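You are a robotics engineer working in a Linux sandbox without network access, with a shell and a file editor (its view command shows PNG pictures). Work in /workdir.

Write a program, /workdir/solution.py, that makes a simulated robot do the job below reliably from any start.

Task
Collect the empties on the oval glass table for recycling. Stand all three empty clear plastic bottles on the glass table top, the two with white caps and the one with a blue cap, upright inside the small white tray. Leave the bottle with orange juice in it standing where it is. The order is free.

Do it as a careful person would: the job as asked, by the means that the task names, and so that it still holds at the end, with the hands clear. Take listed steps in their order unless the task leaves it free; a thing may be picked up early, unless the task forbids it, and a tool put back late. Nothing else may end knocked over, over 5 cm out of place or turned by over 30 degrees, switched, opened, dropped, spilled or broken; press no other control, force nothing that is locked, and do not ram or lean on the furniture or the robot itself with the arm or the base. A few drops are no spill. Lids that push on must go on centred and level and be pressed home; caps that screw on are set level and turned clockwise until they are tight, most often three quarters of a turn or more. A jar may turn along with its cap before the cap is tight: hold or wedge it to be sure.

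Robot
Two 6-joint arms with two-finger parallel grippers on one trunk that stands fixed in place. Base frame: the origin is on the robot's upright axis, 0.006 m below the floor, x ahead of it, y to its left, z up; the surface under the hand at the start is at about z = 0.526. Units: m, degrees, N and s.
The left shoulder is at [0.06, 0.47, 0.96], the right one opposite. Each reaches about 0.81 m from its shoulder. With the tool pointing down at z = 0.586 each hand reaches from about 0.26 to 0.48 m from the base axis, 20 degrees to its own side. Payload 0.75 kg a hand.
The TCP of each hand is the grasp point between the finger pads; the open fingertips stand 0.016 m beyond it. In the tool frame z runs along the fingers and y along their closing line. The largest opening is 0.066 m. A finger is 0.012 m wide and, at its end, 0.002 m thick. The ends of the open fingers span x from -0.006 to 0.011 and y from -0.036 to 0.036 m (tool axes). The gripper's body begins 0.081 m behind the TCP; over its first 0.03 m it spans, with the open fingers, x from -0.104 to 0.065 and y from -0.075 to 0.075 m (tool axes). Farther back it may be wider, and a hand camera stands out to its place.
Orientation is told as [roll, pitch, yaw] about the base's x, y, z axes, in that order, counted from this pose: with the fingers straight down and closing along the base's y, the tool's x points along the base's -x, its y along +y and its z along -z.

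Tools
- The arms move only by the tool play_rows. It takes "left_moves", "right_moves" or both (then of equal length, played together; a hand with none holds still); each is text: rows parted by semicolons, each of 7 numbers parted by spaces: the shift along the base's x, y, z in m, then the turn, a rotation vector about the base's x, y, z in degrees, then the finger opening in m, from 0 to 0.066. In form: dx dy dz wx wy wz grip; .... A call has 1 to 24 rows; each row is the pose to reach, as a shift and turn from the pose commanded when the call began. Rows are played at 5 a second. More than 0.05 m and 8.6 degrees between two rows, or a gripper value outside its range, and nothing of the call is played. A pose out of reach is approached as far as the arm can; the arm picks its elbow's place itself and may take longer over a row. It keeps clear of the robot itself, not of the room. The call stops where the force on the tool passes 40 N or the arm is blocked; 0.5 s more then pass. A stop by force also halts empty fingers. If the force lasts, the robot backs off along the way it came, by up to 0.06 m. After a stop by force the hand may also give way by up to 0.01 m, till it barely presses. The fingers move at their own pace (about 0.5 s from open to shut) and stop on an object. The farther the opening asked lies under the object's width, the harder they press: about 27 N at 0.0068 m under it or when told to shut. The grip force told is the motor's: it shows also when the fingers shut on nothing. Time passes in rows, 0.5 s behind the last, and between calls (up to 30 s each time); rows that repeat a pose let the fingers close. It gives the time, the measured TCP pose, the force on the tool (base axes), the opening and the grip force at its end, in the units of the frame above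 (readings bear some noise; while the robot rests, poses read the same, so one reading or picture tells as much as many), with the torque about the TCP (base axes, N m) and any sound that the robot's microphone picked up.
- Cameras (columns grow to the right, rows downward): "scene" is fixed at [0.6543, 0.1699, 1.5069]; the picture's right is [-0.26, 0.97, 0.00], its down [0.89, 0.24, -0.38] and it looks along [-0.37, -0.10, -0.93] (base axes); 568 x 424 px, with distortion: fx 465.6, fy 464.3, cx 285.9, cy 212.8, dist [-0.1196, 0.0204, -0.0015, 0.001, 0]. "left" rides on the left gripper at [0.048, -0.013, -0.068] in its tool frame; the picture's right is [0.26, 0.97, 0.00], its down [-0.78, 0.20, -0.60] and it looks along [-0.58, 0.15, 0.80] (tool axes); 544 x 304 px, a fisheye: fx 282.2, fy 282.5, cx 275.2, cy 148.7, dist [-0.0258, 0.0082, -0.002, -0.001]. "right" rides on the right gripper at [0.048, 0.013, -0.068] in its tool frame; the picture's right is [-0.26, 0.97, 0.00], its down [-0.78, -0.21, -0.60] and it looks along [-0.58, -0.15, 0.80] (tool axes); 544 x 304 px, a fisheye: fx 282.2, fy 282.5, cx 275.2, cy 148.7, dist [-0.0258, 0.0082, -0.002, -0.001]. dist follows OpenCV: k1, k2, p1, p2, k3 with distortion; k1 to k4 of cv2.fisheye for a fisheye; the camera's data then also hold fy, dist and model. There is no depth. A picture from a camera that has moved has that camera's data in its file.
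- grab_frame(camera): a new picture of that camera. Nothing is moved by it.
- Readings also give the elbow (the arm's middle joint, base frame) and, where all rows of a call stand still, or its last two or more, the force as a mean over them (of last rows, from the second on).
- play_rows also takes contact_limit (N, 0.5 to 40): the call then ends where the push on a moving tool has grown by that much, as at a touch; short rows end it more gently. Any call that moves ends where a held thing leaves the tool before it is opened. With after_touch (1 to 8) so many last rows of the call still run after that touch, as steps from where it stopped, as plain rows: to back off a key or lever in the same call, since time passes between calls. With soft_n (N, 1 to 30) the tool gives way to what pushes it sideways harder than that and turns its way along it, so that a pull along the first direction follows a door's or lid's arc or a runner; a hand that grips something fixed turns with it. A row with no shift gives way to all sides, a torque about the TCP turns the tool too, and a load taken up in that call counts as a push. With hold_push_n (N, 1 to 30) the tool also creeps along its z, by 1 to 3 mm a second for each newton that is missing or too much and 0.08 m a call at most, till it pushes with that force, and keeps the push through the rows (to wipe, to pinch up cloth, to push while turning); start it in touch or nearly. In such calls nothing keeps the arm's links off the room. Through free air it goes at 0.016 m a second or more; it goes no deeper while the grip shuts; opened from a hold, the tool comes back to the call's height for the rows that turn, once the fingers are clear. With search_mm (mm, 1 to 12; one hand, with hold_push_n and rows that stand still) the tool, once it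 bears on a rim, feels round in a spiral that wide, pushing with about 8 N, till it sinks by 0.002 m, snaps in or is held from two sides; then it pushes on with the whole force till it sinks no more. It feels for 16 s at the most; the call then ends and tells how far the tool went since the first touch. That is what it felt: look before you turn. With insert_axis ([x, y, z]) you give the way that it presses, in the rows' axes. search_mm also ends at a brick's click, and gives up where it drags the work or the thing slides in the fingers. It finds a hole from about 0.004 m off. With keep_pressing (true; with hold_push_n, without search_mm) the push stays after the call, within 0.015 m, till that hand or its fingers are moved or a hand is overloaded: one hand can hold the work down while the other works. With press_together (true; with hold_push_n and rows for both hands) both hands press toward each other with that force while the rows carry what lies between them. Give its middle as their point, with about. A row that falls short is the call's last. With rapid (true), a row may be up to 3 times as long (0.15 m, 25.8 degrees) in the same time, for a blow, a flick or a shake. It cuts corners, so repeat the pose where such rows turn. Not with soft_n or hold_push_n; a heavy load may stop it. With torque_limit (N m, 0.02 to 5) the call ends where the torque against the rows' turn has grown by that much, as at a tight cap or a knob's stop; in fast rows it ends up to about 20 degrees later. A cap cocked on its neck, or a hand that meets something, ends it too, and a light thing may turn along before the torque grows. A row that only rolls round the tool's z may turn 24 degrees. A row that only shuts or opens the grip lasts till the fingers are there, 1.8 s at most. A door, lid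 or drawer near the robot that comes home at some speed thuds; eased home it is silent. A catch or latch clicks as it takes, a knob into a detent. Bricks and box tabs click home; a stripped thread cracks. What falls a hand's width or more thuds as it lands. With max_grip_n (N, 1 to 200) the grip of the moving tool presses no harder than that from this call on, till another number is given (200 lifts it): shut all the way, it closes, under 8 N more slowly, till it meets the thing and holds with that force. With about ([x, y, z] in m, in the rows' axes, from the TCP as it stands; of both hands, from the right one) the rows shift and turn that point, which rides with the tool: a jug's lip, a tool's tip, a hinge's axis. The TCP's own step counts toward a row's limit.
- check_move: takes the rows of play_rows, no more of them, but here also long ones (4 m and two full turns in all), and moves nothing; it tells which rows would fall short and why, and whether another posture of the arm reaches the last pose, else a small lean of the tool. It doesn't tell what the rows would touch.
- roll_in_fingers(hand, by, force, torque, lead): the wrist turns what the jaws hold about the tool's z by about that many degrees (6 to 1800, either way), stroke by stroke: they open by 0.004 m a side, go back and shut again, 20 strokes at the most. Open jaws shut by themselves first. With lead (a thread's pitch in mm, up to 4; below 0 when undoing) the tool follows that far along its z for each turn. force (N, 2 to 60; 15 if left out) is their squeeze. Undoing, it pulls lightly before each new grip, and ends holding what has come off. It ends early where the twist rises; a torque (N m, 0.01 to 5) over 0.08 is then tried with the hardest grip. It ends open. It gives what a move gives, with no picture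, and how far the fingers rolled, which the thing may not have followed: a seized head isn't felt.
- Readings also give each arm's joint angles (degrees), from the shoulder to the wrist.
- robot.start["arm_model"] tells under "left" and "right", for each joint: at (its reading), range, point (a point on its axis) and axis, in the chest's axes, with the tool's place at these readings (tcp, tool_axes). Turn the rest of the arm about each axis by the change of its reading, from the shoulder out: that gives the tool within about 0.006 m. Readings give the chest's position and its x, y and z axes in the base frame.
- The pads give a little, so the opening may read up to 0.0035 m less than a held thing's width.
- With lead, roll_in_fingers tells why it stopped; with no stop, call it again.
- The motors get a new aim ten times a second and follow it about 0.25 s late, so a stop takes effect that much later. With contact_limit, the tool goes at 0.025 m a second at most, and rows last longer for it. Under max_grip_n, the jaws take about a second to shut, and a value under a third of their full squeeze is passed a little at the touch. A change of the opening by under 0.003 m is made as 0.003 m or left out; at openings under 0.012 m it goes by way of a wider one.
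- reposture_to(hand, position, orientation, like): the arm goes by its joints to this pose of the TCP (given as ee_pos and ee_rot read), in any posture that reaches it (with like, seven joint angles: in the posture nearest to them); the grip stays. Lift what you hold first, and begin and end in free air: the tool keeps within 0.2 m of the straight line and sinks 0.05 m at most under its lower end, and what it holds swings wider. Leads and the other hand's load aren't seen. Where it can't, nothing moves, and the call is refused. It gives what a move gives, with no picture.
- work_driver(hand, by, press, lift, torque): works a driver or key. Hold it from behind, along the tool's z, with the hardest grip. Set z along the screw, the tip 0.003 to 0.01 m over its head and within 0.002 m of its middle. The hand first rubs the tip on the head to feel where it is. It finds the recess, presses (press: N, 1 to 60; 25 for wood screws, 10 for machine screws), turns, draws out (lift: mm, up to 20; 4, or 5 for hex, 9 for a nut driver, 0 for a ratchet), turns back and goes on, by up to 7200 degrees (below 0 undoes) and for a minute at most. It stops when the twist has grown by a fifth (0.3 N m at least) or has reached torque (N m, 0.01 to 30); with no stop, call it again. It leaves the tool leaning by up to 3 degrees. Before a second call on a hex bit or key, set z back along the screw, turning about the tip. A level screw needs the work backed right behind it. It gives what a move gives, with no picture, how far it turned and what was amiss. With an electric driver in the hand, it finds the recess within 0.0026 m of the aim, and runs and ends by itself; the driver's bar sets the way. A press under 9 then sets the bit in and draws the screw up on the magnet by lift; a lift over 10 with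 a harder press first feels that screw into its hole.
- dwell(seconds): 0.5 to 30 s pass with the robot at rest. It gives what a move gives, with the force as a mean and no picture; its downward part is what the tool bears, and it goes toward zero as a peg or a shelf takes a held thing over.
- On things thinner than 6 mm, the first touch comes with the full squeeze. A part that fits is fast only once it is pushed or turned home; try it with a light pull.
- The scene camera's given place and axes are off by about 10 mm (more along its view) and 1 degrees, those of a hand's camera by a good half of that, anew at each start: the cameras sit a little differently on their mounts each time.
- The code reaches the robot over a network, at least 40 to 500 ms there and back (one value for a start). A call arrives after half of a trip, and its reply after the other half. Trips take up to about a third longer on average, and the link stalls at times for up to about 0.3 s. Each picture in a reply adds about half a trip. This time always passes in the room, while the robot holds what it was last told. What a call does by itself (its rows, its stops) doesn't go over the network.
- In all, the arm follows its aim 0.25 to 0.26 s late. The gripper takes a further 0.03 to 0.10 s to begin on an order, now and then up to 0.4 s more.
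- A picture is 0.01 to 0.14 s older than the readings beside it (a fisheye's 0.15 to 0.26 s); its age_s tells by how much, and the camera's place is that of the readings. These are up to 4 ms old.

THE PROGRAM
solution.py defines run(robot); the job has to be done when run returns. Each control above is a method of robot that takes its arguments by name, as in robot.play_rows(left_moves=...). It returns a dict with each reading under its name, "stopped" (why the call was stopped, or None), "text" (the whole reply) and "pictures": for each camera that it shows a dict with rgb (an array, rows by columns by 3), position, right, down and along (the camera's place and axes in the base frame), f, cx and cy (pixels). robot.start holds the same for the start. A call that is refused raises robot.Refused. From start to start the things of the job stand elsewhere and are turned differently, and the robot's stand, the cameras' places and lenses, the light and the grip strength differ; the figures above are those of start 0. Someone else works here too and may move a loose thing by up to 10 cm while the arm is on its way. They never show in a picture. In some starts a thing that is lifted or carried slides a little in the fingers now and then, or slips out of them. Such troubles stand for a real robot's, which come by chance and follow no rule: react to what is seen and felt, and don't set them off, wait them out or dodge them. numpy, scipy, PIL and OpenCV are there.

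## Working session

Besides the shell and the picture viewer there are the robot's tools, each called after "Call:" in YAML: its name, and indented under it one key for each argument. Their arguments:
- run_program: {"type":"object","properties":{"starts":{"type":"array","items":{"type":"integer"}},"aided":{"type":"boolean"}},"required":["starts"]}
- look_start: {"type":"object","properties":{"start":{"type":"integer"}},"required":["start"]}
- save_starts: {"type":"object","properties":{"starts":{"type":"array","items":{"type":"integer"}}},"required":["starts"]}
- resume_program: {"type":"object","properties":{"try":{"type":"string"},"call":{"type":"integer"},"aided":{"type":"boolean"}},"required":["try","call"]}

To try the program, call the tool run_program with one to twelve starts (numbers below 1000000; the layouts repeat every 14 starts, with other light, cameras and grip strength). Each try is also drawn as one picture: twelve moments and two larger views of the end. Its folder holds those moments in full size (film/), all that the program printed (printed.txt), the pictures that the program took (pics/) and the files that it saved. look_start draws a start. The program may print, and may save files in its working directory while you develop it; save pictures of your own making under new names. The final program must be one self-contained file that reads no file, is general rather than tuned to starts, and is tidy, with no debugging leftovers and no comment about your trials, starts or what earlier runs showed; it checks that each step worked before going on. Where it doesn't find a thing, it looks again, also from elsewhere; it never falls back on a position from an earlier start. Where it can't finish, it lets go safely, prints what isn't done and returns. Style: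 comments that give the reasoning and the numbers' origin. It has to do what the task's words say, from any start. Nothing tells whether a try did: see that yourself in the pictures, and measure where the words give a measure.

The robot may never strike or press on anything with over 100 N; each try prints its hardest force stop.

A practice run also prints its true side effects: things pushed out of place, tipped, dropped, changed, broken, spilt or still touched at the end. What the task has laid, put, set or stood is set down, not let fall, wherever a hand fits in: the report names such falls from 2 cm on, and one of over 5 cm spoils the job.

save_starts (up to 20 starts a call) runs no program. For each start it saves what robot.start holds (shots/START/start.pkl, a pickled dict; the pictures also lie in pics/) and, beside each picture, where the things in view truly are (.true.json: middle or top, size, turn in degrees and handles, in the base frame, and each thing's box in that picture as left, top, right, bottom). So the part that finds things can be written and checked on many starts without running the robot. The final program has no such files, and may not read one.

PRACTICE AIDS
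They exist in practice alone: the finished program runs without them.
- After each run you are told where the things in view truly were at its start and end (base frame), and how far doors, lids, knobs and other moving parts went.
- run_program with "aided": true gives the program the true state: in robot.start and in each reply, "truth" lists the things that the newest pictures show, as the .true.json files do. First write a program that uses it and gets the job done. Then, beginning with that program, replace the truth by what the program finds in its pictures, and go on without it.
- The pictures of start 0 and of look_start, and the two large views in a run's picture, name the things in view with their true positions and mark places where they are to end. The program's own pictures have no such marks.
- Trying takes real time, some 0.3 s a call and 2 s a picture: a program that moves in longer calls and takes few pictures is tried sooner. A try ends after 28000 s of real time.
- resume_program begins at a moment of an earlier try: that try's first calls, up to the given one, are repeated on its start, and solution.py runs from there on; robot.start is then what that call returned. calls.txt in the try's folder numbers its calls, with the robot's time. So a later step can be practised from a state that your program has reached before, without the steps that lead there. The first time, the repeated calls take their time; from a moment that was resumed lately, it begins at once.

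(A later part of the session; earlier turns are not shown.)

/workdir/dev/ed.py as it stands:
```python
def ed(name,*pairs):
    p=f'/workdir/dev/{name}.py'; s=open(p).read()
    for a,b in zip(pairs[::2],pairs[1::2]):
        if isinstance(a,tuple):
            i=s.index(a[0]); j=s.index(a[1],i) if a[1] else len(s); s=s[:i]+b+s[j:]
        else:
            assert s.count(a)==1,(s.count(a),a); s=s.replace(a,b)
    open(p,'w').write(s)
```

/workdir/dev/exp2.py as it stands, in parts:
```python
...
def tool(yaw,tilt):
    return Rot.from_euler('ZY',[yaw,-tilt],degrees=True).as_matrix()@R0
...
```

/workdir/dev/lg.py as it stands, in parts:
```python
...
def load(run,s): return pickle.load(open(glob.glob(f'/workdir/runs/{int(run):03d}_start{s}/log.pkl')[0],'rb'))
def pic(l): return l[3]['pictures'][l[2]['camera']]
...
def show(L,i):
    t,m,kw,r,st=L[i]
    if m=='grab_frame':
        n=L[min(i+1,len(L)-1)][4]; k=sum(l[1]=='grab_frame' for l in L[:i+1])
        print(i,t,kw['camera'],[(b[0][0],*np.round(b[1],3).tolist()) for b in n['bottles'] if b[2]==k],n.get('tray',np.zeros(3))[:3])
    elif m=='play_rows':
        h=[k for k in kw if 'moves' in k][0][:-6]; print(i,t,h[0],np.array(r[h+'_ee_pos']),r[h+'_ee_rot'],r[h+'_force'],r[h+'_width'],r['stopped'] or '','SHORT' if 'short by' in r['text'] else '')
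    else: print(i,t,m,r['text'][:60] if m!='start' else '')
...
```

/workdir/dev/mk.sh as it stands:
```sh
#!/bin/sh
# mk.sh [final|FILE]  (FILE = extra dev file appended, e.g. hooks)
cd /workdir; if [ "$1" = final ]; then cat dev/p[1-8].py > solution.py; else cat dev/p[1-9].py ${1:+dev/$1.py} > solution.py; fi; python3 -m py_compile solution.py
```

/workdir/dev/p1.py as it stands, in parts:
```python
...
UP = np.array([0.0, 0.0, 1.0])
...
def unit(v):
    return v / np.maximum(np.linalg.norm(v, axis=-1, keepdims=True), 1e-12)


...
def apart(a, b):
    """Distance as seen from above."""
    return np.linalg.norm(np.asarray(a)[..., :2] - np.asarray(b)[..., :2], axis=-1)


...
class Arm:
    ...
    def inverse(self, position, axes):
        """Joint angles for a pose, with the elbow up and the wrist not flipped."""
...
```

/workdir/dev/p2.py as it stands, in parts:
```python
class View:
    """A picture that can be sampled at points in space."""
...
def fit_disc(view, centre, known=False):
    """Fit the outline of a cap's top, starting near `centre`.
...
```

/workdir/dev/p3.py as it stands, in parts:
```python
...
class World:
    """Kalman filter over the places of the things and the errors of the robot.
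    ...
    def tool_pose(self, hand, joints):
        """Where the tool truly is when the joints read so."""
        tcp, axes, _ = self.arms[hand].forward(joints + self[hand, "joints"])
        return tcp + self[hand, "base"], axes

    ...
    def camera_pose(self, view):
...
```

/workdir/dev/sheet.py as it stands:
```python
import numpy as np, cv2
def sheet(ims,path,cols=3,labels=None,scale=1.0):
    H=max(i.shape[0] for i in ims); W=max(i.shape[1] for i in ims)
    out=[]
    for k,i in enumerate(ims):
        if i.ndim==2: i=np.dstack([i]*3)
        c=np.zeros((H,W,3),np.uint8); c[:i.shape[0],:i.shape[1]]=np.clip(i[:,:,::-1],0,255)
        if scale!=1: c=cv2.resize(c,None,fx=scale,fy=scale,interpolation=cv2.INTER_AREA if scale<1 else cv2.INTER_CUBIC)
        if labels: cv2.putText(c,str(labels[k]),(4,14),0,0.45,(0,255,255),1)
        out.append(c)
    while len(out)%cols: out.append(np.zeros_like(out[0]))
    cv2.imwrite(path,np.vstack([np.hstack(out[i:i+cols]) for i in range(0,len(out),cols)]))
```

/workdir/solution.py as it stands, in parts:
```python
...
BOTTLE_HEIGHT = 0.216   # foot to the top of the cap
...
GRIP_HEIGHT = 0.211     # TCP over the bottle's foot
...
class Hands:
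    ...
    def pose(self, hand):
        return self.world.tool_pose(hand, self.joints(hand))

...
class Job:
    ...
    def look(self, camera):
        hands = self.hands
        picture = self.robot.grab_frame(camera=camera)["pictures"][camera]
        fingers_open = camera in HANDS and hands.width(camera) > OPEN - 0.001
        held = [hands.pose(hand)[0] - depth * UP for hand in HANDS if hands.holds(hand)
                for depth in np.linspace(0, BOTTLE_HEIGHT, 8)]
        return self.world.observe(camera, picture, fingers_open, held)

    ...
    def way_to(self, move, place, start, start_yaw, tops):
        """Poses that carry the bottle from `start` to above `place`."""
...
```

View /workdir/runs/021_start539210/film.png

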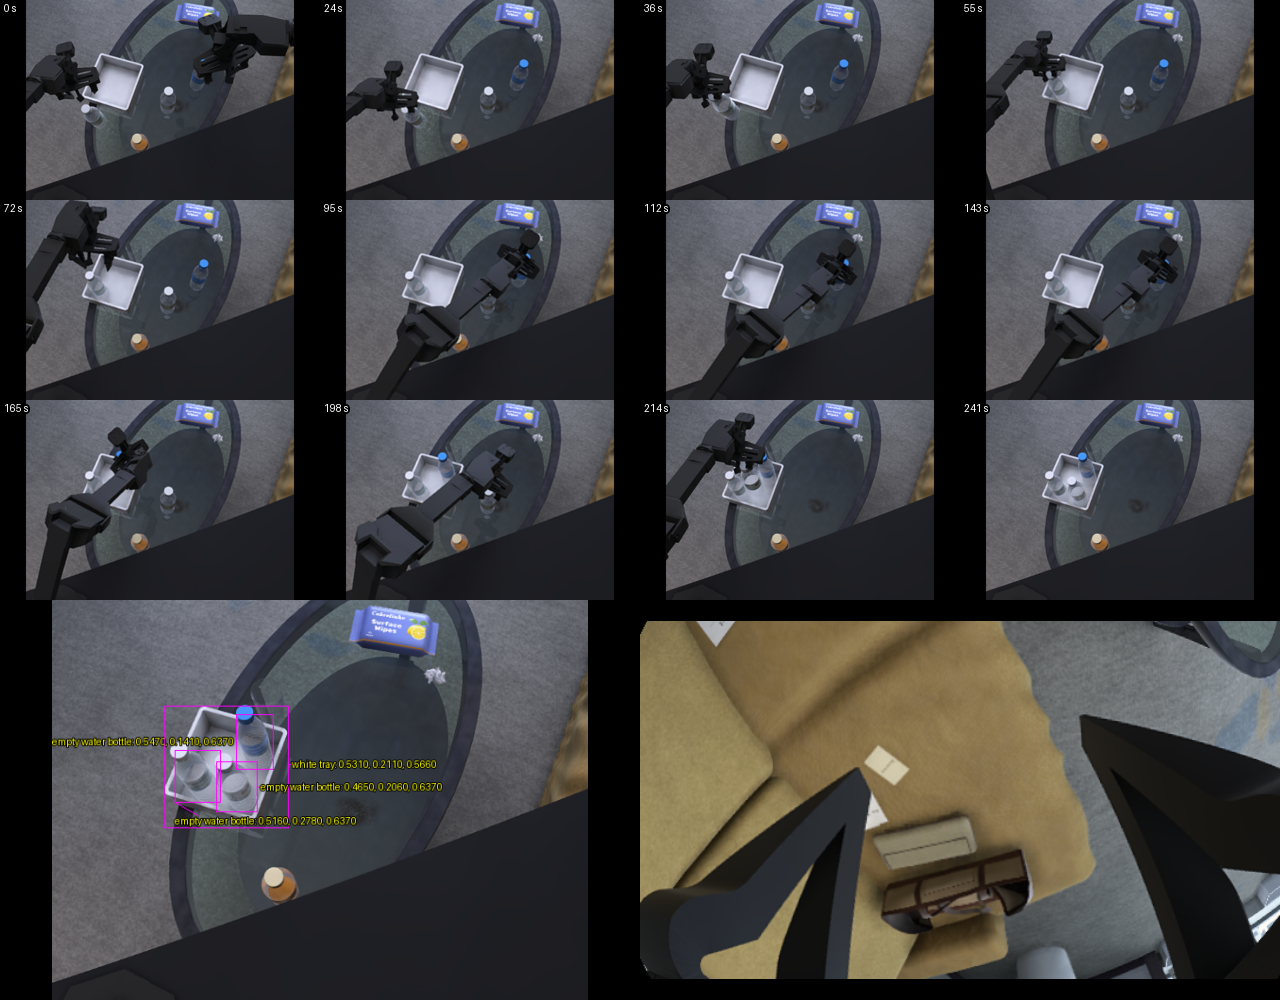

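```bash
cd /workdir; python3 - <<'EOF'
import sys; sys.path.insert(0,'dev')
from sheet import *
from PIL import Image; import numpy as np
n=['061','063','067','110','115','118']
sheet([np.array(Image.open(f'runs/021_start539210/pics/{k}_left.png').convert('RGB')) for k in n],'/workdir/my/slide539210.png',3,n,0.8)
EOF
```

```text
(no output)
```

View /workdir/my/slide539210.png

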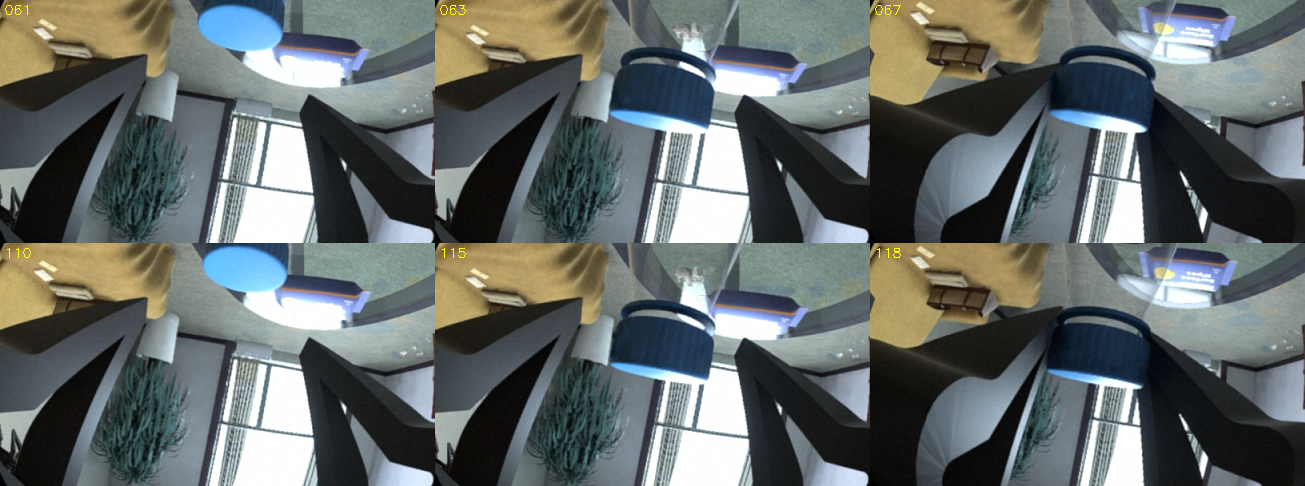

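```bash
cd /workdir; cat > dev/slides2.py <<'EOF'
import sys; sys.path.insert(0,'/workdir/dev')
from lg import *
rows=[]
for d in sorted(d for r in sys.argv[1:] for d in glob.glob(f'/workdir/runs/{int(r):03d}_start*')):
    L=pickle.load(open(d+'/log.pkl','rb')); W=World(L[0][3])
    up=.009 if int(d[14:17])<18 else .005
    for i,l in enumerate(L[:-1]):
        if l[0] in('deliver/look','take/slide/look') and l[2]['camera']!='scene':
            h=l[2]['camera']
            for k in W.blocks: W.state[W.blocks[k]]=L[i+1][4][k]
            v=View(h,pic(l)); off,mt=W.mounts[h]; tool=v.axes@mt.T; v.joints=W.arms[h].inverse(v.position-tool@off,tool); v.position,v.axes=W.camera_pose(v)
            top=W.tool_pose(h,v.joints)[0]+up*UP
            ang=np.degrees(np.arccos(unit(v.position-top)[2])); r=np.nan; alls=[]
            for c in sorted(filter(None,(fit_disc(v,top-s*UP,True) for s in (0,.006,.012,.018))),key=lambda c:-c.support):
                s=v.position+v.axes@c.local
                if apart(s,top)<.008: alls.append((round((top-s)[2]*1e3),round(float(c.support),2)))
            rows.append((ang,alls,d[14:],i))
rows.sort(key=lambda r:r[0])
for lo in range(0,95,5):
    R=[r for r in rows if lo<=r[0]<lo+5]
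    if R:
        v=[r[1][0][0] for r in R if r[1]]
        print(lo,len(R),'none',len(R)-len(v),'range',(min(v),max(v)) if v else None,[(r[2],r[3],r[1]) for r in R if r[1] and max(abs(a[0]) for a in r[1])>6])
EOF
python3 dev/slides2.py 13 14 17 18 19 20
```

```text
25 3 none 0 range (-3, 0) [('014_start5000', 59, [(0, 0.85), (0, 0.85), (15, 0.67), (14, 0.6)])]
30 16 none 0 range (-3, 3) [('014_start5002', 24, [(-3, 0.96), (24, 0.58)]), ('013_start345690', 20, [(1, 0.94), (1, 0.88), (15, 0.6), (17, 0.58)]), ('019_start884093', 90, [(0, 0.96), (0, 0.92), (23, 0.6)]), ('019_start884093', 18, [(2, 0.94), (2, 0.94), (2, 0.94), (18, 0.62)]), ('019_start884093', 57, [(3, 0.81), (3, 0.81), (25, 0.62)]), ('017_start817504', 22, [(1, 0.94), (1, 0.9), (20, 0.65), (14, 0.62)]), ('014_start5003', 101, [(1, 0.94), (0, 0.9), (25, 0.65)]), ('014_start5002', 69, [(-1, 0.9), (-1, 0.9), (21, 0.6)]), ('013_start48213', 20, [(-1, 0.92), (-1, 0.92), (18, 0.73)])]
35 69 none 0 range (-4, 3) [('018_start318211', 122, [(-4, 0.92), (23, 0.58)]), ('018_start456797', 103, [(2, 0.9), (2, 0.88), (2, 0.85), (20, 0.73)]), ('018_start456797', 23, [(0, 0.9), (0, 0.88), (20, 0.65)]), ('020_start318211', 109, [(-4, 0.9), (24, 0.62)]), ('014_start5008', 21, [(0, 0.94), (0, 0.92), (0, 0.88), (17, 0.67)]), ('018_start318211', 118, [(-3, 0.88), (14, 0.58)]), ('019_start745491', 100, [(2, 0.9), (2, 0.88), (2, 0.88), (24, 0.62)]), ('017_start817504', 18, [(1, 0.9), (2, 0.88), (24, 0.65)]), ('013_start456797', 91, [(2, 0.92), (2, 0.9), (2, 0.9), (17, 0.65)]), ('013_start61119', 101, [(0, 0.85), (-1, 0.83), (18, 0.58)]), ('019_start598315', 98, [(0, 0.81), (0, 0.81), (13, 0.6)]), ('018_start73340', 68, [(-1, 0.94), (-1, 0.92), (22, 0.62)]), ('017_start902117', 68, [(0, 0.94), (0, 0.92), (21, 0.65)]), ('014_start5012',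 92, [(0, 0.96), (0, 0.96), (-1, 0.96), (10, 0.6)]), ('019_start745491', 96, [(1, 0.92), (2, 0.92), (19, 0.62)]), ('017_start950006', 104, [(1, 0.94), (0, 0.92), (1, 0.9), (26, 0.69)]), ('017_start318211', 187, [(0, 0.88), (0, 0.88), (18, 0.71)]), ('019_start598315', 61, [(-2, 0.9), (-2, 0.9), (18, 0.71), (14, 0.67)]), ('019_start792584', 59, [(0, 0.85), (0, 0.85), (19, 0.71), (19, 0.62)]), ('019_start792584', 22, [(1, 0.94), (1, 0.94), (10, 0.6), (16, 0.6)]), ('018_start73340', 64, [(-1, 0.94), (-1, 0.92), (19, 0.62), (19, 0.6)]), ('019_start790854', 60, [(2, 0.92), (2, 0.92), (1, 0.88), (30, 0.58)]), ('014_start5010', 58, [(-1, 0.88), (-1, 0.85), (23, 0.69)]), ('020_start318211', 23, [(1, 0.9), (1, 0.9), (22, 0.6)]), ('017_start133337', 60, [(0, 0.92), (0, 0.92), (0, 0.88), (15, 0.6)]), ('019_start792584', 55, [(0, 0.9), (17, 0.62)]), ('018_start1072', 117, [(-2, 0.83), (-2, 0.81), (14, 0.67), (19, 0.6)]), ('018_start318211', 19, [(1, 0.9), (1, 0.88), (16, 0.67)]), ('019_start598315', 94, [(0, 0.98), (-1, 0.98), (11, 0.67)]), ('020_start318211', 19, [(1, 0.94), (1, 0.92), (18, 0.73)]), ('017_start318211', 183, [(0, 0.9), (26, 0.58)]), ('019_start958240', 60, [(0, 0.94), (0, 0.92), (23, 0.6)]), ('019_start841586', 58, [(2, 0.96), (2, 0.94), (8, 0.62)]), ('017_start817504', 64, [(-3, 0.88), (8, 0.6)]), ('014_start5004', 94, [(3, 0.96), (3, 0.96), (3, 0.96), (10, 0.58)]), ('018_start1072', 113, [(-2, 0.9), (18, 0.71), (20, 0.69)]), ('019_start792584', 18, [(1, 0.92), (2, 0.92), (21, 0.69)])]
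40 74 none 0 range (-4, 24) [('019_start958240', 94, [(2, 0.92), (2, 0.92), (13, 0.67), (25, 0.62)]), ('019_start958240', 56, [(1, 0.92), (30, 0.6)]), ('014_start5001', 59, [(-1, 0.98), (-1, 0.96), (8, 0.58)]), ('017_start104729', 100, [(1, 0.96), (1, 0.94), (8, 0.71)]), ('019_start958240', 24, [(2, 0.9), (2, 0.88), (14, 0.67), (8, 0.58)]), ('019_start958240', 20, [(2, 0.92), (2, 0.9), (14, 0.73), (17, 0.62)]), ('020_start420013', 65, [(-1, 0.96), (-1, 0.92), (17, 0.67), (17, 0.65)]), ('018_start420013', 66, [(-1, 0.92), (-1, 0.85), (18, 0.67), (17, 0.62)]), ('017_start217645', 18, [(1, 0.94), (1, 0.94), (13, 0.62), (9, 0.6)]), ('014_start5005', 89, [(0, 0.85), (-1, 0.85), (11, 0.58)]), ('018_start456797', 59, [(-3, 0.96), (17, 0.67), (16, 0.58)]), ('019_start745491', 24, [(-2, 0.98), (18, 0.62), (18, 0.62)]), ('013_start31457', 58, [(0, 0.88), (0, 0.88), (23, 0.71)]), ('018_start88871', 66, [(0, 0.92), (0, 0.9), (18, 0.67)]), ('013_start234571', 21, [(0, 0.94), (0, 0.94), (13, 0.62)]), ('020_start420013', 61, [(-2, 0.96), (-2, 0.94), (19, 0.69)]), ('019_start346361', 61, [(1, 0.92), (1, 0.92), (16, 0.69)]), ('017_start318211', 104, [(7, 0.96), (7, 0.96), (7, 0.96), (15, 0.73)]), ('017_start523417', 64, [(2, 0.96), (2, 0.96), (22, 0.62)]), ('018_start420013', 62, [(-1, 0.9), (-1, 0.9), (20, 0.71)]), ('019_start683508', 99, [(-2, 0.94), (-2, 0.94), (18, 0.62)]), ('019_start745491', 20, [(-3, 0.98), (14, 0.65)]), ('014_start5005', 53, [(-2, 0.94), (-2, 0.94), (16, 0.58)]), ('019_start683508', 103, [(-3, 0.9), (-2, 0.85), (9, 0.58)]), ('018_start88871', 62, [(1, 0.88), (0, 0.83), (20, 0.71)]), ('019_start745491', 63, [(1, 0.92), (1, 0.92), (24, 0.65), (18, 0.62)]), ('017_start318211', 49, [(13, 0.81), (13, 0.81), (12, 0.69)]), ('020_start318211', 66, [(-3, 0.9), (11, 0.71),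 (16, 0.69), (18, 0.6)]), ('018_start318211', 60, [(-1, 0.98), (11, 0.69), (11, 0.67), (20, 0.58)]), ('019_start346361', 19, [(0, 0.96), (0, 0.96), (7, 0.58)]), ('018_start318211', 64, [(-2, 0.96), (15, 0.67), (1, 0.62), (15, 0.6)]), ('017_start420013', 99, [(0, 0.94), (0, 0.94), (15, 0.69), (18, 0.67)]), ('017_start318211', 19, [(24, 0.92)]), ('013_start456797', 58, [(13, 0.98), (13, 0.98), (19, 0.73)]), ('020_start318211', 62, [(-4, 0.98), (15, 0.71), (11, 0.67), (12, 0.6)]), ('017_start712331', 64, [(1, 0.92), (1, 0.9), (18, 0.6)]), ('017_start133337', 22, [(1, 1.0), (1, 1.0), (21, 0.65)]), ('017_start133337', 97, [(3, 0.96), (3, 0.94), (17, 0.67), (6, 0.58)]), ('017_start420013', 95, [(0, 0.94), (0, 0.92), (20, 0.71)]), ('018_start1072', 27, [(-1, 0.9), (-1, 0.88), (22, 0.65)]), ('017_start712331', 97, [(0, 0.92), (1, 0.92), (10, 0.71)]), ('014_start5000', 22, [(0, 0.88), (0, 0.88), (21, 0.62)]), ('019_start841586', 21, [(1, 0.96), (1, 0.92), (25, 0.62)])]
45 26 none 0 range (-3, 3) [('019_start841586', 99, [(-1, 1.0), (-1, 1.0), (14, 0.58)]), ('014_start5003', 62, [(-3, 0.9), (18, 0.62), (17, 0.6)]), ('017_start217645', 98, [(0, 0.98), (0, 0.98), (16, 0.67), (16, 0.65)]), ('017_start133337', 18, [(-1, 1.0), (20, 0.58)]), ('013_start73340', 120, [(-2, 0.81), (16, 0.62), (26, 0.6)]), ('017_start217645', 56, [(0, 0.98), (-1, 0.81), (17, 0.6)]), ('017_start611953', 66, [(0, 0.9), (28, 0.69), (3, 0.58)]), ('017_start318211', 144, [(-1, 0.96), (10, 0.6)]), ('017_start318211', 148, [(-1, 0.94), (-1, 0.92), (15, 0.67), (14, 0.62)]), ('017_start611953', 62, [(0, 0.9), (0, 0.88), (26, 0.6)]), ('019_start710243', 57, [(3, 0.94), (3, 0.92), (18, 0.6)]), ('013_start61119', 63, [(2, 0.94), (2, 0.94), (15, 0.62)]), ('019_start976702', 61, [(-1, 0.98), (19, 0.62), (16, 0.6)]), ('017_start104729',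 22, [(-1, 0.98), (-1, 0.98), (12, 0.65)])]
50 19 none 0 range (-3, 9) [('013_start20001', 60, [(3, 0.96), (3, 0.96), (16, 0.62)]), ('013_start48213', 57, [(-1, 0.98), (11, 0.58)]), ('014_start5004', 20, [(2, 0.98), (2, 0.98), (9, 0.6), (22, 0.6)]), ('013_start55502', 20, [(-3, 0.94), (0, 0.65), (15, 0.58), (16, 0.58)]), ('017_start104729', 18, [(0, 0.85), (0, 0.77), (16, 0.6)]), ('017_start271828', 59, [(0, 0.92), (0, 0.92), (17, 0.62), (17, 0.62)]), ('017_start950006', 66, [(-1, 0.9), (16, 0.69)]), ('019_start790854', 25, [(-1, 0.94), (14, 0.67)]), ('013_start123458', 20, [(-1, 0.92), (4, 0.65), (19, 0.62)]), ('017_start950006', 20, [(9, 0.67)]), ('019_start598315', 22, [(0, 0.98), (0, 0.96), (15, 0.75), (15, 0.73)])]
55 14 none 0 range (-3, 2) [('018_start1072', 72, [(0, 0.9), (2, 0.65), (12, 0.6)]), ('018_start88871', 108, [(1, 0.92), (1, 0.92), (15, 0.71)]), ('019_start710243', 23, [(1, 1.0), (1, 0.98), (9, 0.58)]), ('019_start710243', 19, [(1, 0.98), (1, 0.96), (11, 0.58)]), ('017_start902117', 109, [(2, 0.96), (2, 0.96), (18, 0.69)]), ('013_start61119', 25, [(-1, 0.98), (13, 0.65), (0, 0.62), (14, 0.62)]), ('017_start712331', 23, [(0, 0.96), (0, 0.96), (16, 0.65), (21, 0.65)]), ('017_start902117', 105, [(2, 0.9), (3, 0.71), (18, 0.6)])]
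60 27 none 0 range (-2, 9) [('013_start20001', 22, [(-2, 1.0), (15, 0.67)]), ('020_start420013', 22, [(-2, 0.92), (9, 0.58)]), ('020_start420013', 105, [(0, 0.94), (23, 0.71), (17, 0.69)]), ('017_start523417', 23, [(0, 0.88), (0, 0.88), (15, 0.62)]), ('017_start523417', 19, [(0, 0.94), (0, 0.83), (14, 0.65)]), ('013_start88871', 22, [(9, 0.94), (9, 0.92)]), ('017_start420013', 58, [(1, 0.88), (1, 0.83), (14, 0.71)]), ('017_start902117', 27, [(-1, 0.94), (19, 0.67)]), ('017_start420013', 54, [(2, 0.9), (2, 0.88), (21, 0.67)])]
65 15 none 1 range (-3, 2) [('017_start104729', 64, [(1, 0.98), (23, 0.67), (5, 0.58)]), ('017_start902117', 23, [(-1, 0.94), (16, 0.71)]), ('017_start420013', 136, [(2, 0.79), (21, 0.62), (4, 0.6)]), ('019_start976702', 22, [(-1, 0.96), (14, 0.65), (16, 0.6)]), ('019_start440947', 20, [(1, 0.92), (4, 0.65), (15, 0.6), (15, 0.6)]), ('017_start611953', 20, [(1, 0.92), (17, 0.67), (1, 0.58)]), ('019_start440947', 24, [(1, 0.94), (14, 0.58)]), ('013_start123458', 116, [(-1, 0.94), (18, 0.67), (17, 0.58)])]
70 2 none 0 range (-1, 1) [('014_start5001', 22, [(-1, 0.88), (18, 0.62)])]
85 4 none 3 range (18, 18) [('014_start5012', 56, [(18, 0.67)])]
```

```bash
cd /workdir/dev; cat > /tmp/e.py <<'EOF'
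import sys; sys.path.insert(0,'/workdir/dev')
from ed import ed
ed('p5',
('''        """How far the held cap is seen''','''    def way_to('''),
'''        """How far the held cap is seen to have slid down the pads; 0 if its top doesn't show."""
        view = self.look(hand)
        top = self.hands.pose(hand)[0] + (BOTTLE_HEIGHT - GRIP_HEIGHT) * UP
        fits = [fit_disc(view, top - depth * UP, known=True) for depth in (0, 0.006, 0.012, 0.018)]
        # The top shows nearly all round; of the edges below it, the cap hides a quarter or more.
        cap = max((cap for cap in fits if cap and cap.support > 0.78), key=lambda cap: cap.support, default=None)
        return (top - view.position - view.axes @ cap.local)[2] if cap else 0.0

''')
EOF
python3 /tmp/e.py; sh mk.sh final; awk 'length>120{print FILENAME": "FNR": "length}' ../solution.py; grep -n -A9 "def slide" ../solution.py
```

```text
1141:    def slide(self, hand):
1142-        """How far the held cap is seen to have slid down the pads; 0 if its top doesn't show."""
1143-        view = self.look(hand)
1144-        top = self.hands.pose(hand)[0] + (BOTTLE_HEIGHT - GRIP_HEIGHT) * UP
1145-        fits = [fit_disc(view, top - depth * UP, known=True) for depth in (0, 0.006, 0.012, 0.018)]
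1146-        # The top shows nearly all round; of the edges below it, the cap hides a quarter or more.
1147-        cap = max((cap for cap in fits if cap and cap.support > 0.78), key=lambda cap: cap.support, default=None)
1148-        return (top - view.position - view.axes @ cap.local)[2] if cap else 0.0
1149-
1150-    def way_to(self, move, place, start, start_yaw, tops):
```

Call:
run_program:
  starts: [542370,908807,338238,461355,610890,205549,638584,340763,124030,782857,310848,486479]

```text
start 542370: the program ran to its end; ended at 186 s after 114 calls; force stops 0; side effects: none; picture: runs/022_start542370/film.png
truly, at the start (base frame, m): empty water bottle middle [0.467, 0.565, 0.63], turned 70.0 degrees; white tray middle [0.384, 0.358, 0.563], turned 38.0 degrees; empty water bottle middle [0.589, 0.482, 0.63], turned 117.0 degrees; empty water bottle middle [0.479, 0.201, 0.63], turned -25.0 degrees; bottle cap middle [0.479, 0.201, 0.733], turned -25.0 degrees; bottle cap middle [0.467, 0.565, 0.733], turned 70.0 degrees; bottle cap middle [0.589, 0.482, 0.733], turned 117.0 degrees; bottle cap middle [0.609, 0.303, 0.733], turned 12.0 degrees; used glass middle [0.141, 0.485, 0.573], turned 42.0 degrees
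truly, at the end (base frame, m): empty water bottle middle [0.369, 0.291, 0.635], turned 26.0 degrees; white tray middle [0.384, 0.358, 0.563], turned 38.0 degrees; empty water bottle middle [0.387, 0.423, 0.635], turned 107.0 degrees; empty water bottle middle [0.448, 0.353, 0.635], turned -10.0 degrees; bottle cap middle [0.387, 0.423, 0.738], turned 107.0 degrees
All three empties stand in the tray.

start 908807: the program ran to its end; ended at 186 s after 119 calls; force stops 0; side effects: none; picture: runs/022_start908807/film.png
truly, at the start (base frame, m): empty water bottle middle [0.549, -0.641, 0.622], turned -43.0 degrees; white tray middle [0.605, -0.274, 0.556], turned 43.0 degrees; empty water bottle middle [0.375, -0.46, 0.622], turned 14.0 degrees; empty water bottle middle [0.38, -0.152, 0.622], turned -86.0 degrees; bottle cap middle [0.38, -0.152, 0.725], turned -86.0 degrees; bottle cap middle [0.339, -0.29, 0.725], turned -168.0 degrees; juice bottle middle [0.339, -0.29, 0.622], turned -168.0 degrees; bottle cap middle [0.375, -0.46, 0.725], turned 14.0 degrees; bottle cap middle [0.549, -0.641, 0.725], turned -43.0 degrees
truly, at the end (base frame, m): empty water bottle middle [0.599, -0.341, 0.627], turned -10.0 degrees; white tray middle [0.605, -0.274, 0.556], turned 43.0 degrees; empty water bottle middle [0.543, -0.271, 0.627], turned 35.0 degrees; empty water bottle middle [0.614, -0.216, 0.627], turned -107.0 degrees
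All three empties stand in the tray.

start 338238: the program ran to its end; ended at 169 s after 118 calls; force stops 0; side effects: none; picture: runs/022_start338238/film.png
truly, at the start (base frame, m): empty water bottle middle [0.302, -0.133, 0.636], turned 86.0 degrees; white tray middle [0.495, -0.18, 0.57], turned 3.0 degrees; empty water bottle middle [0.285, 0.005, 0.636], turned -106.0 degrees; empty water bottle middle [0.431, 0.074, 0.636], turned -90.0 degrees; bottle cap middle [0.431, 0.074, 0.739], turned -90.0 degrees; bottle cap middle [0.313, 0.096, 0.739], turned 146.0 degrees; bottle cap middle [0.285, 0.005, 0.739], turned -106.0 degrees; juice bottle middle [0.313, 0.096, 0.636], turned 146.0 degrees; bottle cap middle [0.302, -0.133, 0.739], turned 86.0 degrees; used glass middle [0.499, -0.427, 0.58], turned 176.0 degrees
truly, at the end (base frame, m): empty water bottle middle [0.444, -0.229, 0.641], turned 63.0 degrees; white tray middle [0.495, -0.18, 0.57], turned 3.0 degrees; empty water bottle middle [0.445, -0.138, 0.641], turned -129.0 degrees; empty water bottle middle [0.542, -0.133, 0.641], turned -111.0 degrees
All three empties stand in the tray.

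start 461355: the program ran to its end; ended at 189 s after 126 calls; force stops 0; side effects: none; picture: runs/022_start461355/film.png
truly, at the start (base frame, m): empty water bottle middle [0.357, -0.179, 0.619], turned -48.0 degrees; white tray middle [0.537, -0.052, 0.552], turned 0.0 degrees; empty water bottle middle [0.309, 0.005, 0.619], turned 18.0 degrees; empty water bottle middle [0.408, 0.22, 0.619], turned -71.0 degrees; bottle cap middle [0.408, 0.22, 0.722], turned -71.0 degrees; bottle cap middle [0.357, -0.179, 0.722], turned -48.0 degrees; bottle cap middle [0.298, 0.16, 0.722], turned 156.0 degrees; bottle cap middle [0.309, 0.005, 0.722], turned 18.0 degrees; juice bottle middle [0.298, 0.16, 0.619], turned 156.0 degrees; used glass middle [0.566, -0.247, 0.562], turned -174.0 degrees
truly, at the end (base frame, m): empty water bottle middle [0.49, -0.095, 0.624], turned -51.0 degrees; white tray middle [0.537, -0.052, 0.552], turned 0.0 degrees; empty water bottle middle [0.588, -0.095, 0.624], turned -9.0 degrees; empty water bottle middle [0.489, -0.009, 0.624], turned -38.0 degrees
All three empties stand in the tray.

start 610890: the program ran to its end; ended at 171 s after 116 calls; force stops 0; side effects: none; picture: runs/022_start610890/film.png
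truly, at the start (base frame, m): empty water bottle middle [0.416, -0.137, 0.632], turned -160.0 degrees; white tray middle [0.531, 0.211, 0.566], turned 143.0 degrees; empty water bottle middle [0.359, 0.026, 0.632], turned 161.0 degrees; empty water bottle middle [0.397, 0.325, 0.632], turned -69.0 degrees; bottle cap middle [0.416, -0.137, 0.735], turned -160.0 degrees; bottle cap middle [0.359, 0.026, 0.735], turned 161.0 degrees; bottle cap middle [0.397, 0.325, 0.735], turned -69.0 degrees; bottle cap middle [0.235, 0.186, 0.735], turned -166.0 degrees; juice bottle middle [0.235, 0.186, 0.632], turned -166.0 degrees; used glass middle [0.65, 0.079, 0.576], turned -136.0 degrees
truly, at the end (base frame, m): empty water bottle middle [0.54, 0.142, 0.637], turned -75.0 degrees; white tray middle [0.531, 0.211, 0.566], turned 143.0 degrees; empty water bottle middle [0.461, 0.208, 0.637], turned -176.0 degrees; empty water bottle middle [0.521, 0.277, 0.637], turned -69.0 degrees
All three empties stand in the tray.

start 205549: the program ran to its end; ended at 175 s after 123 calls; force stops 0; side effects: none; picture: runs/022_start205549/film.png
truly, at the start (base frame, m): empty water bottle middle [0.498, -0.591, 0.632], turned 34.0 degrees; white tray middle [0.637, -0.385, 0.566], turned -43.0 degrees; empty water bottle middle [0.424, -0.505, 0.632], turned 150.0 degrees; empty water bottle middle [0.456, -0.204, 0.632], turned 165.0 degrees; bottle cap middle [0.349, -0.343, 0.735], turned -166.0 degrees; bottle cap middle [0.424, -0.505, 0.735], turned 150.0 degrees; bottle cap middle [0.456, -0.204, 0.735], turned 165.0 degrees; bottle cap middle [0.498, -0.591, 0.735], turned 34.0 degrees; juice bottle middle [0.349, -0.343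, 0.632], turned -166.0 degrees
truly, at the end (base frame, m): empty water bottle middle [0.566, -0.386, 0.637], turned 59.0 degrees; white tray middle [0.637, -0.385, 0.566], turned -43.0 degrees; empty water bottle middle [0.641, -0.452, 0.637], turned 158.0 degrees; empty water bottle middle [0.627, -0.318, 0.637], turned 146.0 degrees; bottle cap middle [0.641, -0.452, 0.74], turned 158.0 degrees
All three empties stand in the tray.

start 638584: the program ran to its end; ended at 235 s after 122 calls; force stops 0; side effects: none; picture: runs/022_start638584/film.png
truly, at the start (base frame, m): empty water bottle middle [0.287, 0.438, 0.626], turned -104.0 degrees; white tray middle [0.273, 0.091, 0.56], turned 98.0 degrees; empty water bottle middle [0.4, 0.268, 0.626], turned 166.0 degrees; empty water bottle middle [0.443, -0.094, 0.626], turned 125.0 degrees; bottle cap middle [0.287, 0.438, 0.729], turned -104.0 degrees; bottle cap middle [0.4, 0.268, 0.729], turned 166.0 degrees; bottle cap middle [0.447, 0.006, 0.729], turned -24.0 degrees; bottle cap middle [0.443, -0.094, 0.729], turned 125.0 degrees; juice bottle middle [0.447, 0.006, 0.626], turned -24.0 degrees; used glass middle [0.181, 0.393, 0.57], turned 6.0 degrees
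truly, at the end (base frame, m): empty water bottle middle [0.307, 0.148, 0.631], turned -148.0 degrees; white tray middle [0.273, 0.091, 0.56], turned 98.0 degrees; empty water bottle middle [0.322, 0.043, 0.631], turned 139.0 degrees; empty water bottle middle [0.234, 0.032, 0.631], turned -134.0 degrees
All three empties stand in the tray.

start 340763: the program ran to its end; ended at 222 s after 119 calls; force stops 0; side effects: none; picture: runs/022_start340763/film.png
truly, at the start (base frame, m): empty water bottle middle [0.432, -0.071, 0.631], turned -35.0 degrees; white tray middle [0.505, 0.151, 0.565], turned -90.0 degrees; empty water bottle middle [0.241, 0.011, 0.631], turned -83.0 degrees; empty water bottle middle [0.306, 0.286, 0.631], turned -33.0 degrees; bottle cap middle [0.306, 0.286, 0.734], turned -33.0 degrees; bottle cap middle [0.241, 0.011, 0.734], turned -83.0 degrees; bottle cap middle [0.213, 0.197, 0.734], turned -170.0 degrees; bottle cap middle [0.432, -0.071, 0.734], turned -35.0 degrees; juice bottle middle [0.213, 0.197, 0.631], turned -170.0 degrees
truly, at the end (base frame, m): empty water bottle middle [0.547, 0.102, 0.636], turned -17.0 degrees; white tray middle [0.505, 0.151, 0.565], turned -90.0 degrees; empty water bottle middle [0.462, 0.199, 0.636], turned -79.0 degrees; empty water bottle middle [0.458, 0.101, 0.636], turned -39.0 degrees
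All three empties stand in the tray.

start 124030: the program ran to its end; ended at 249 s after 122 calls; force stops 0; side effects: none; picture: runs/022_start124030/film.png
truly, at the start (base frame, m): empty water bottle middle [0.504, 0.153, 0.621], turned -147.0 degrees; white tray middle [0.342, 0.106, 0.555], turned -49.0 degrees; empty water bottle middle [0.503, -0.144, 0.621], turned -128.0 degrees; empty water bottle middle [0.254, -0.073, 0.621], turned 67.0 degrees; bottle cap middle [0.503, -0.144, 0.724], turned -128.0 degrees; bottle cap middle [0.329, -0.145, 0.724], turned -79.0 degrees; bottle cap middle [0.504, 0.153, 0.724], turned -147.0 degrees; bottle cap middle [0.254, -0.073, 0.724], turned 67.0 degrees; juice bottle middle [0.329, -0.145, 0.621], turned -79.0 degrees
truly, at the end (base frame, m): empty water bottle middle [0.412, 0.093, 0.626], turned -158.0 degrees; white tray middle [0.342, 0.106, 0.555], turned -49.0 degrees; empty water bottle middle [0.342, 0.042, 0.626], turned -104.0 degrees; empty water bottle middle [0.278, 0.112, 0.626], turned 49.0 degrees
All three empties stand in the tray.

start 782857: the program ran to its end; ended at 217 s after 124 calls; force stops 0; side effects: none; picture: runs/022_start782857/film.png
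truly, at the start (base frame, m): empty water bottle middle [0.352, 0.153, 0.628], turned 178.0 degrees; white tray middle [0.307, -0.046, 0.562], turned -2.0 degrees; empty water bottle middle [0.473, -0.075, 0.628], turned 166.0 degrees; empty water bottle middle [0.348, -0.218, 0.628], turned 88.0 degrees; bottle cap middle [0.352, 0.153, 0.731], turned 178.0 degrees; bottle cap middle [0.481, -0.227, 0.731], turned -32.0 degrees; bottle cap middle [0.348, -0.218, 0.731], turned 88.0 degrees; bottle cap middle [0.473, -0.075, 0.731], turned 166.0 degrees; juice bottle middle [0.481, -0.227, 0.628], turned -32.0 degrees; used glass middle [0.274, 0.291, 0.572], turned -2.0 degrees
truly, at the end (base frame, m): empty water bottle middle [0.357, 0.001, 0.633], turned 168.0 degrees; white tray middle [0.307, -0.046, 0.562], turned -2.0 degrees; empty water bottle middle [0.353, -0.094, 0.633], turned 175.0 degrees; empty water bottle middle [0.257, 0.0, 0.633], turned 84.0 degrees
All three empties stand in the tray.

start 310848: the program ran to its end; ended at 198 s after 128 calls; force stops 0; side effects: none; picture: runs/022_start310848/film.png
truly, at the start (base frame, m): empty water bottle middle [0.407, -0.166, 0.636], turned -14.0 degrees; white tray middle [0.536, 0.068, 0.569], turned -142.0 degrees; empty water bottle middle [0.321, -0.064, 0.636], turned 2.0 degrees; empty water bottle middle [0.384, 0.157, 0.636], turned 62.0 degrees; bottle cap middle [0.407, -0.166, 0.739], turned -14.0 degrees; bottle cap middle [0.321, -0.064, 0.739], turned 2.0 degrees; bottle cap middle [0.384, 0.157, 0.739], turned 62.0 degrees; bottle cap middle [0.286, 0.094, 0.739], turned -172.0 degrees; juice bottle middle [0.286, 0.094, 0.636], turned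 -172.0 degrees; used glass middle [0.673, -0.034, 0.58], turned -142.0 degrees
truly, at the end (base frame, m): empty water bottle middle [0.519, -0.002, 0.641], turned 50.0 degrees; white tray middle [0.536, 0.068, 0.569], turned -142.0 degrees; empty water bottle middle [0.565, 0.12, 0.641], turned 31.0 degrees; empty water bottle middle [0.466, 0.07, 0.641], turned 61.0 degrees
All three empties stand in the tray.

start 486479: the program ran to its end; ended at 158 s after 113 calls; force stops 0; side effects: none; picture: runs/022_start486479/film.png
truly, at the start (base frame, m): empty water bottle middle [0.509, 0.67, 0.624], turned -81.0 degrees; white tray middle [0.337, 0.525, 0.558], turned -95.0 degrees; empty water bottle middle [0.566, 0.476, 0.624], turned 111.0 degrees; empty water bottle middle [0.427, 0.268, 0.624], turned 96.0 degrees; used glass middle [0.303, 0.773, 0.568], turned 2.0 degrees; bottle cap middle [0.427, 0.268, 0.727], turned 96.0 degrees; bottle cap middle [0.509, 0.67, 0.727], turned -81.0 degrees
truly, at the end (base frame, m): empty water bottle middle [0.295, 0.575, 0.629], turned -80.0 degrees; white tray middle [0.337, 0.525, 0.558], turned -95.0 degrees; empty water bottle middle [0.382, 0.573, 0.629], turned 127.0 degrees; empty water bottle middle [0.371, 0.471, 0.629], turned 125.0 degrees; bottle cap middle [0.295, 0.575, 0.732], turned -80.0 degrees; bottle cap middle [0.382, 0.573, 0.732], turned 127.0 degrees; bottle cap middle [0.371, 0.471, 0.732], turned 125.0 degrees
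All three empties stand in the tray.
```

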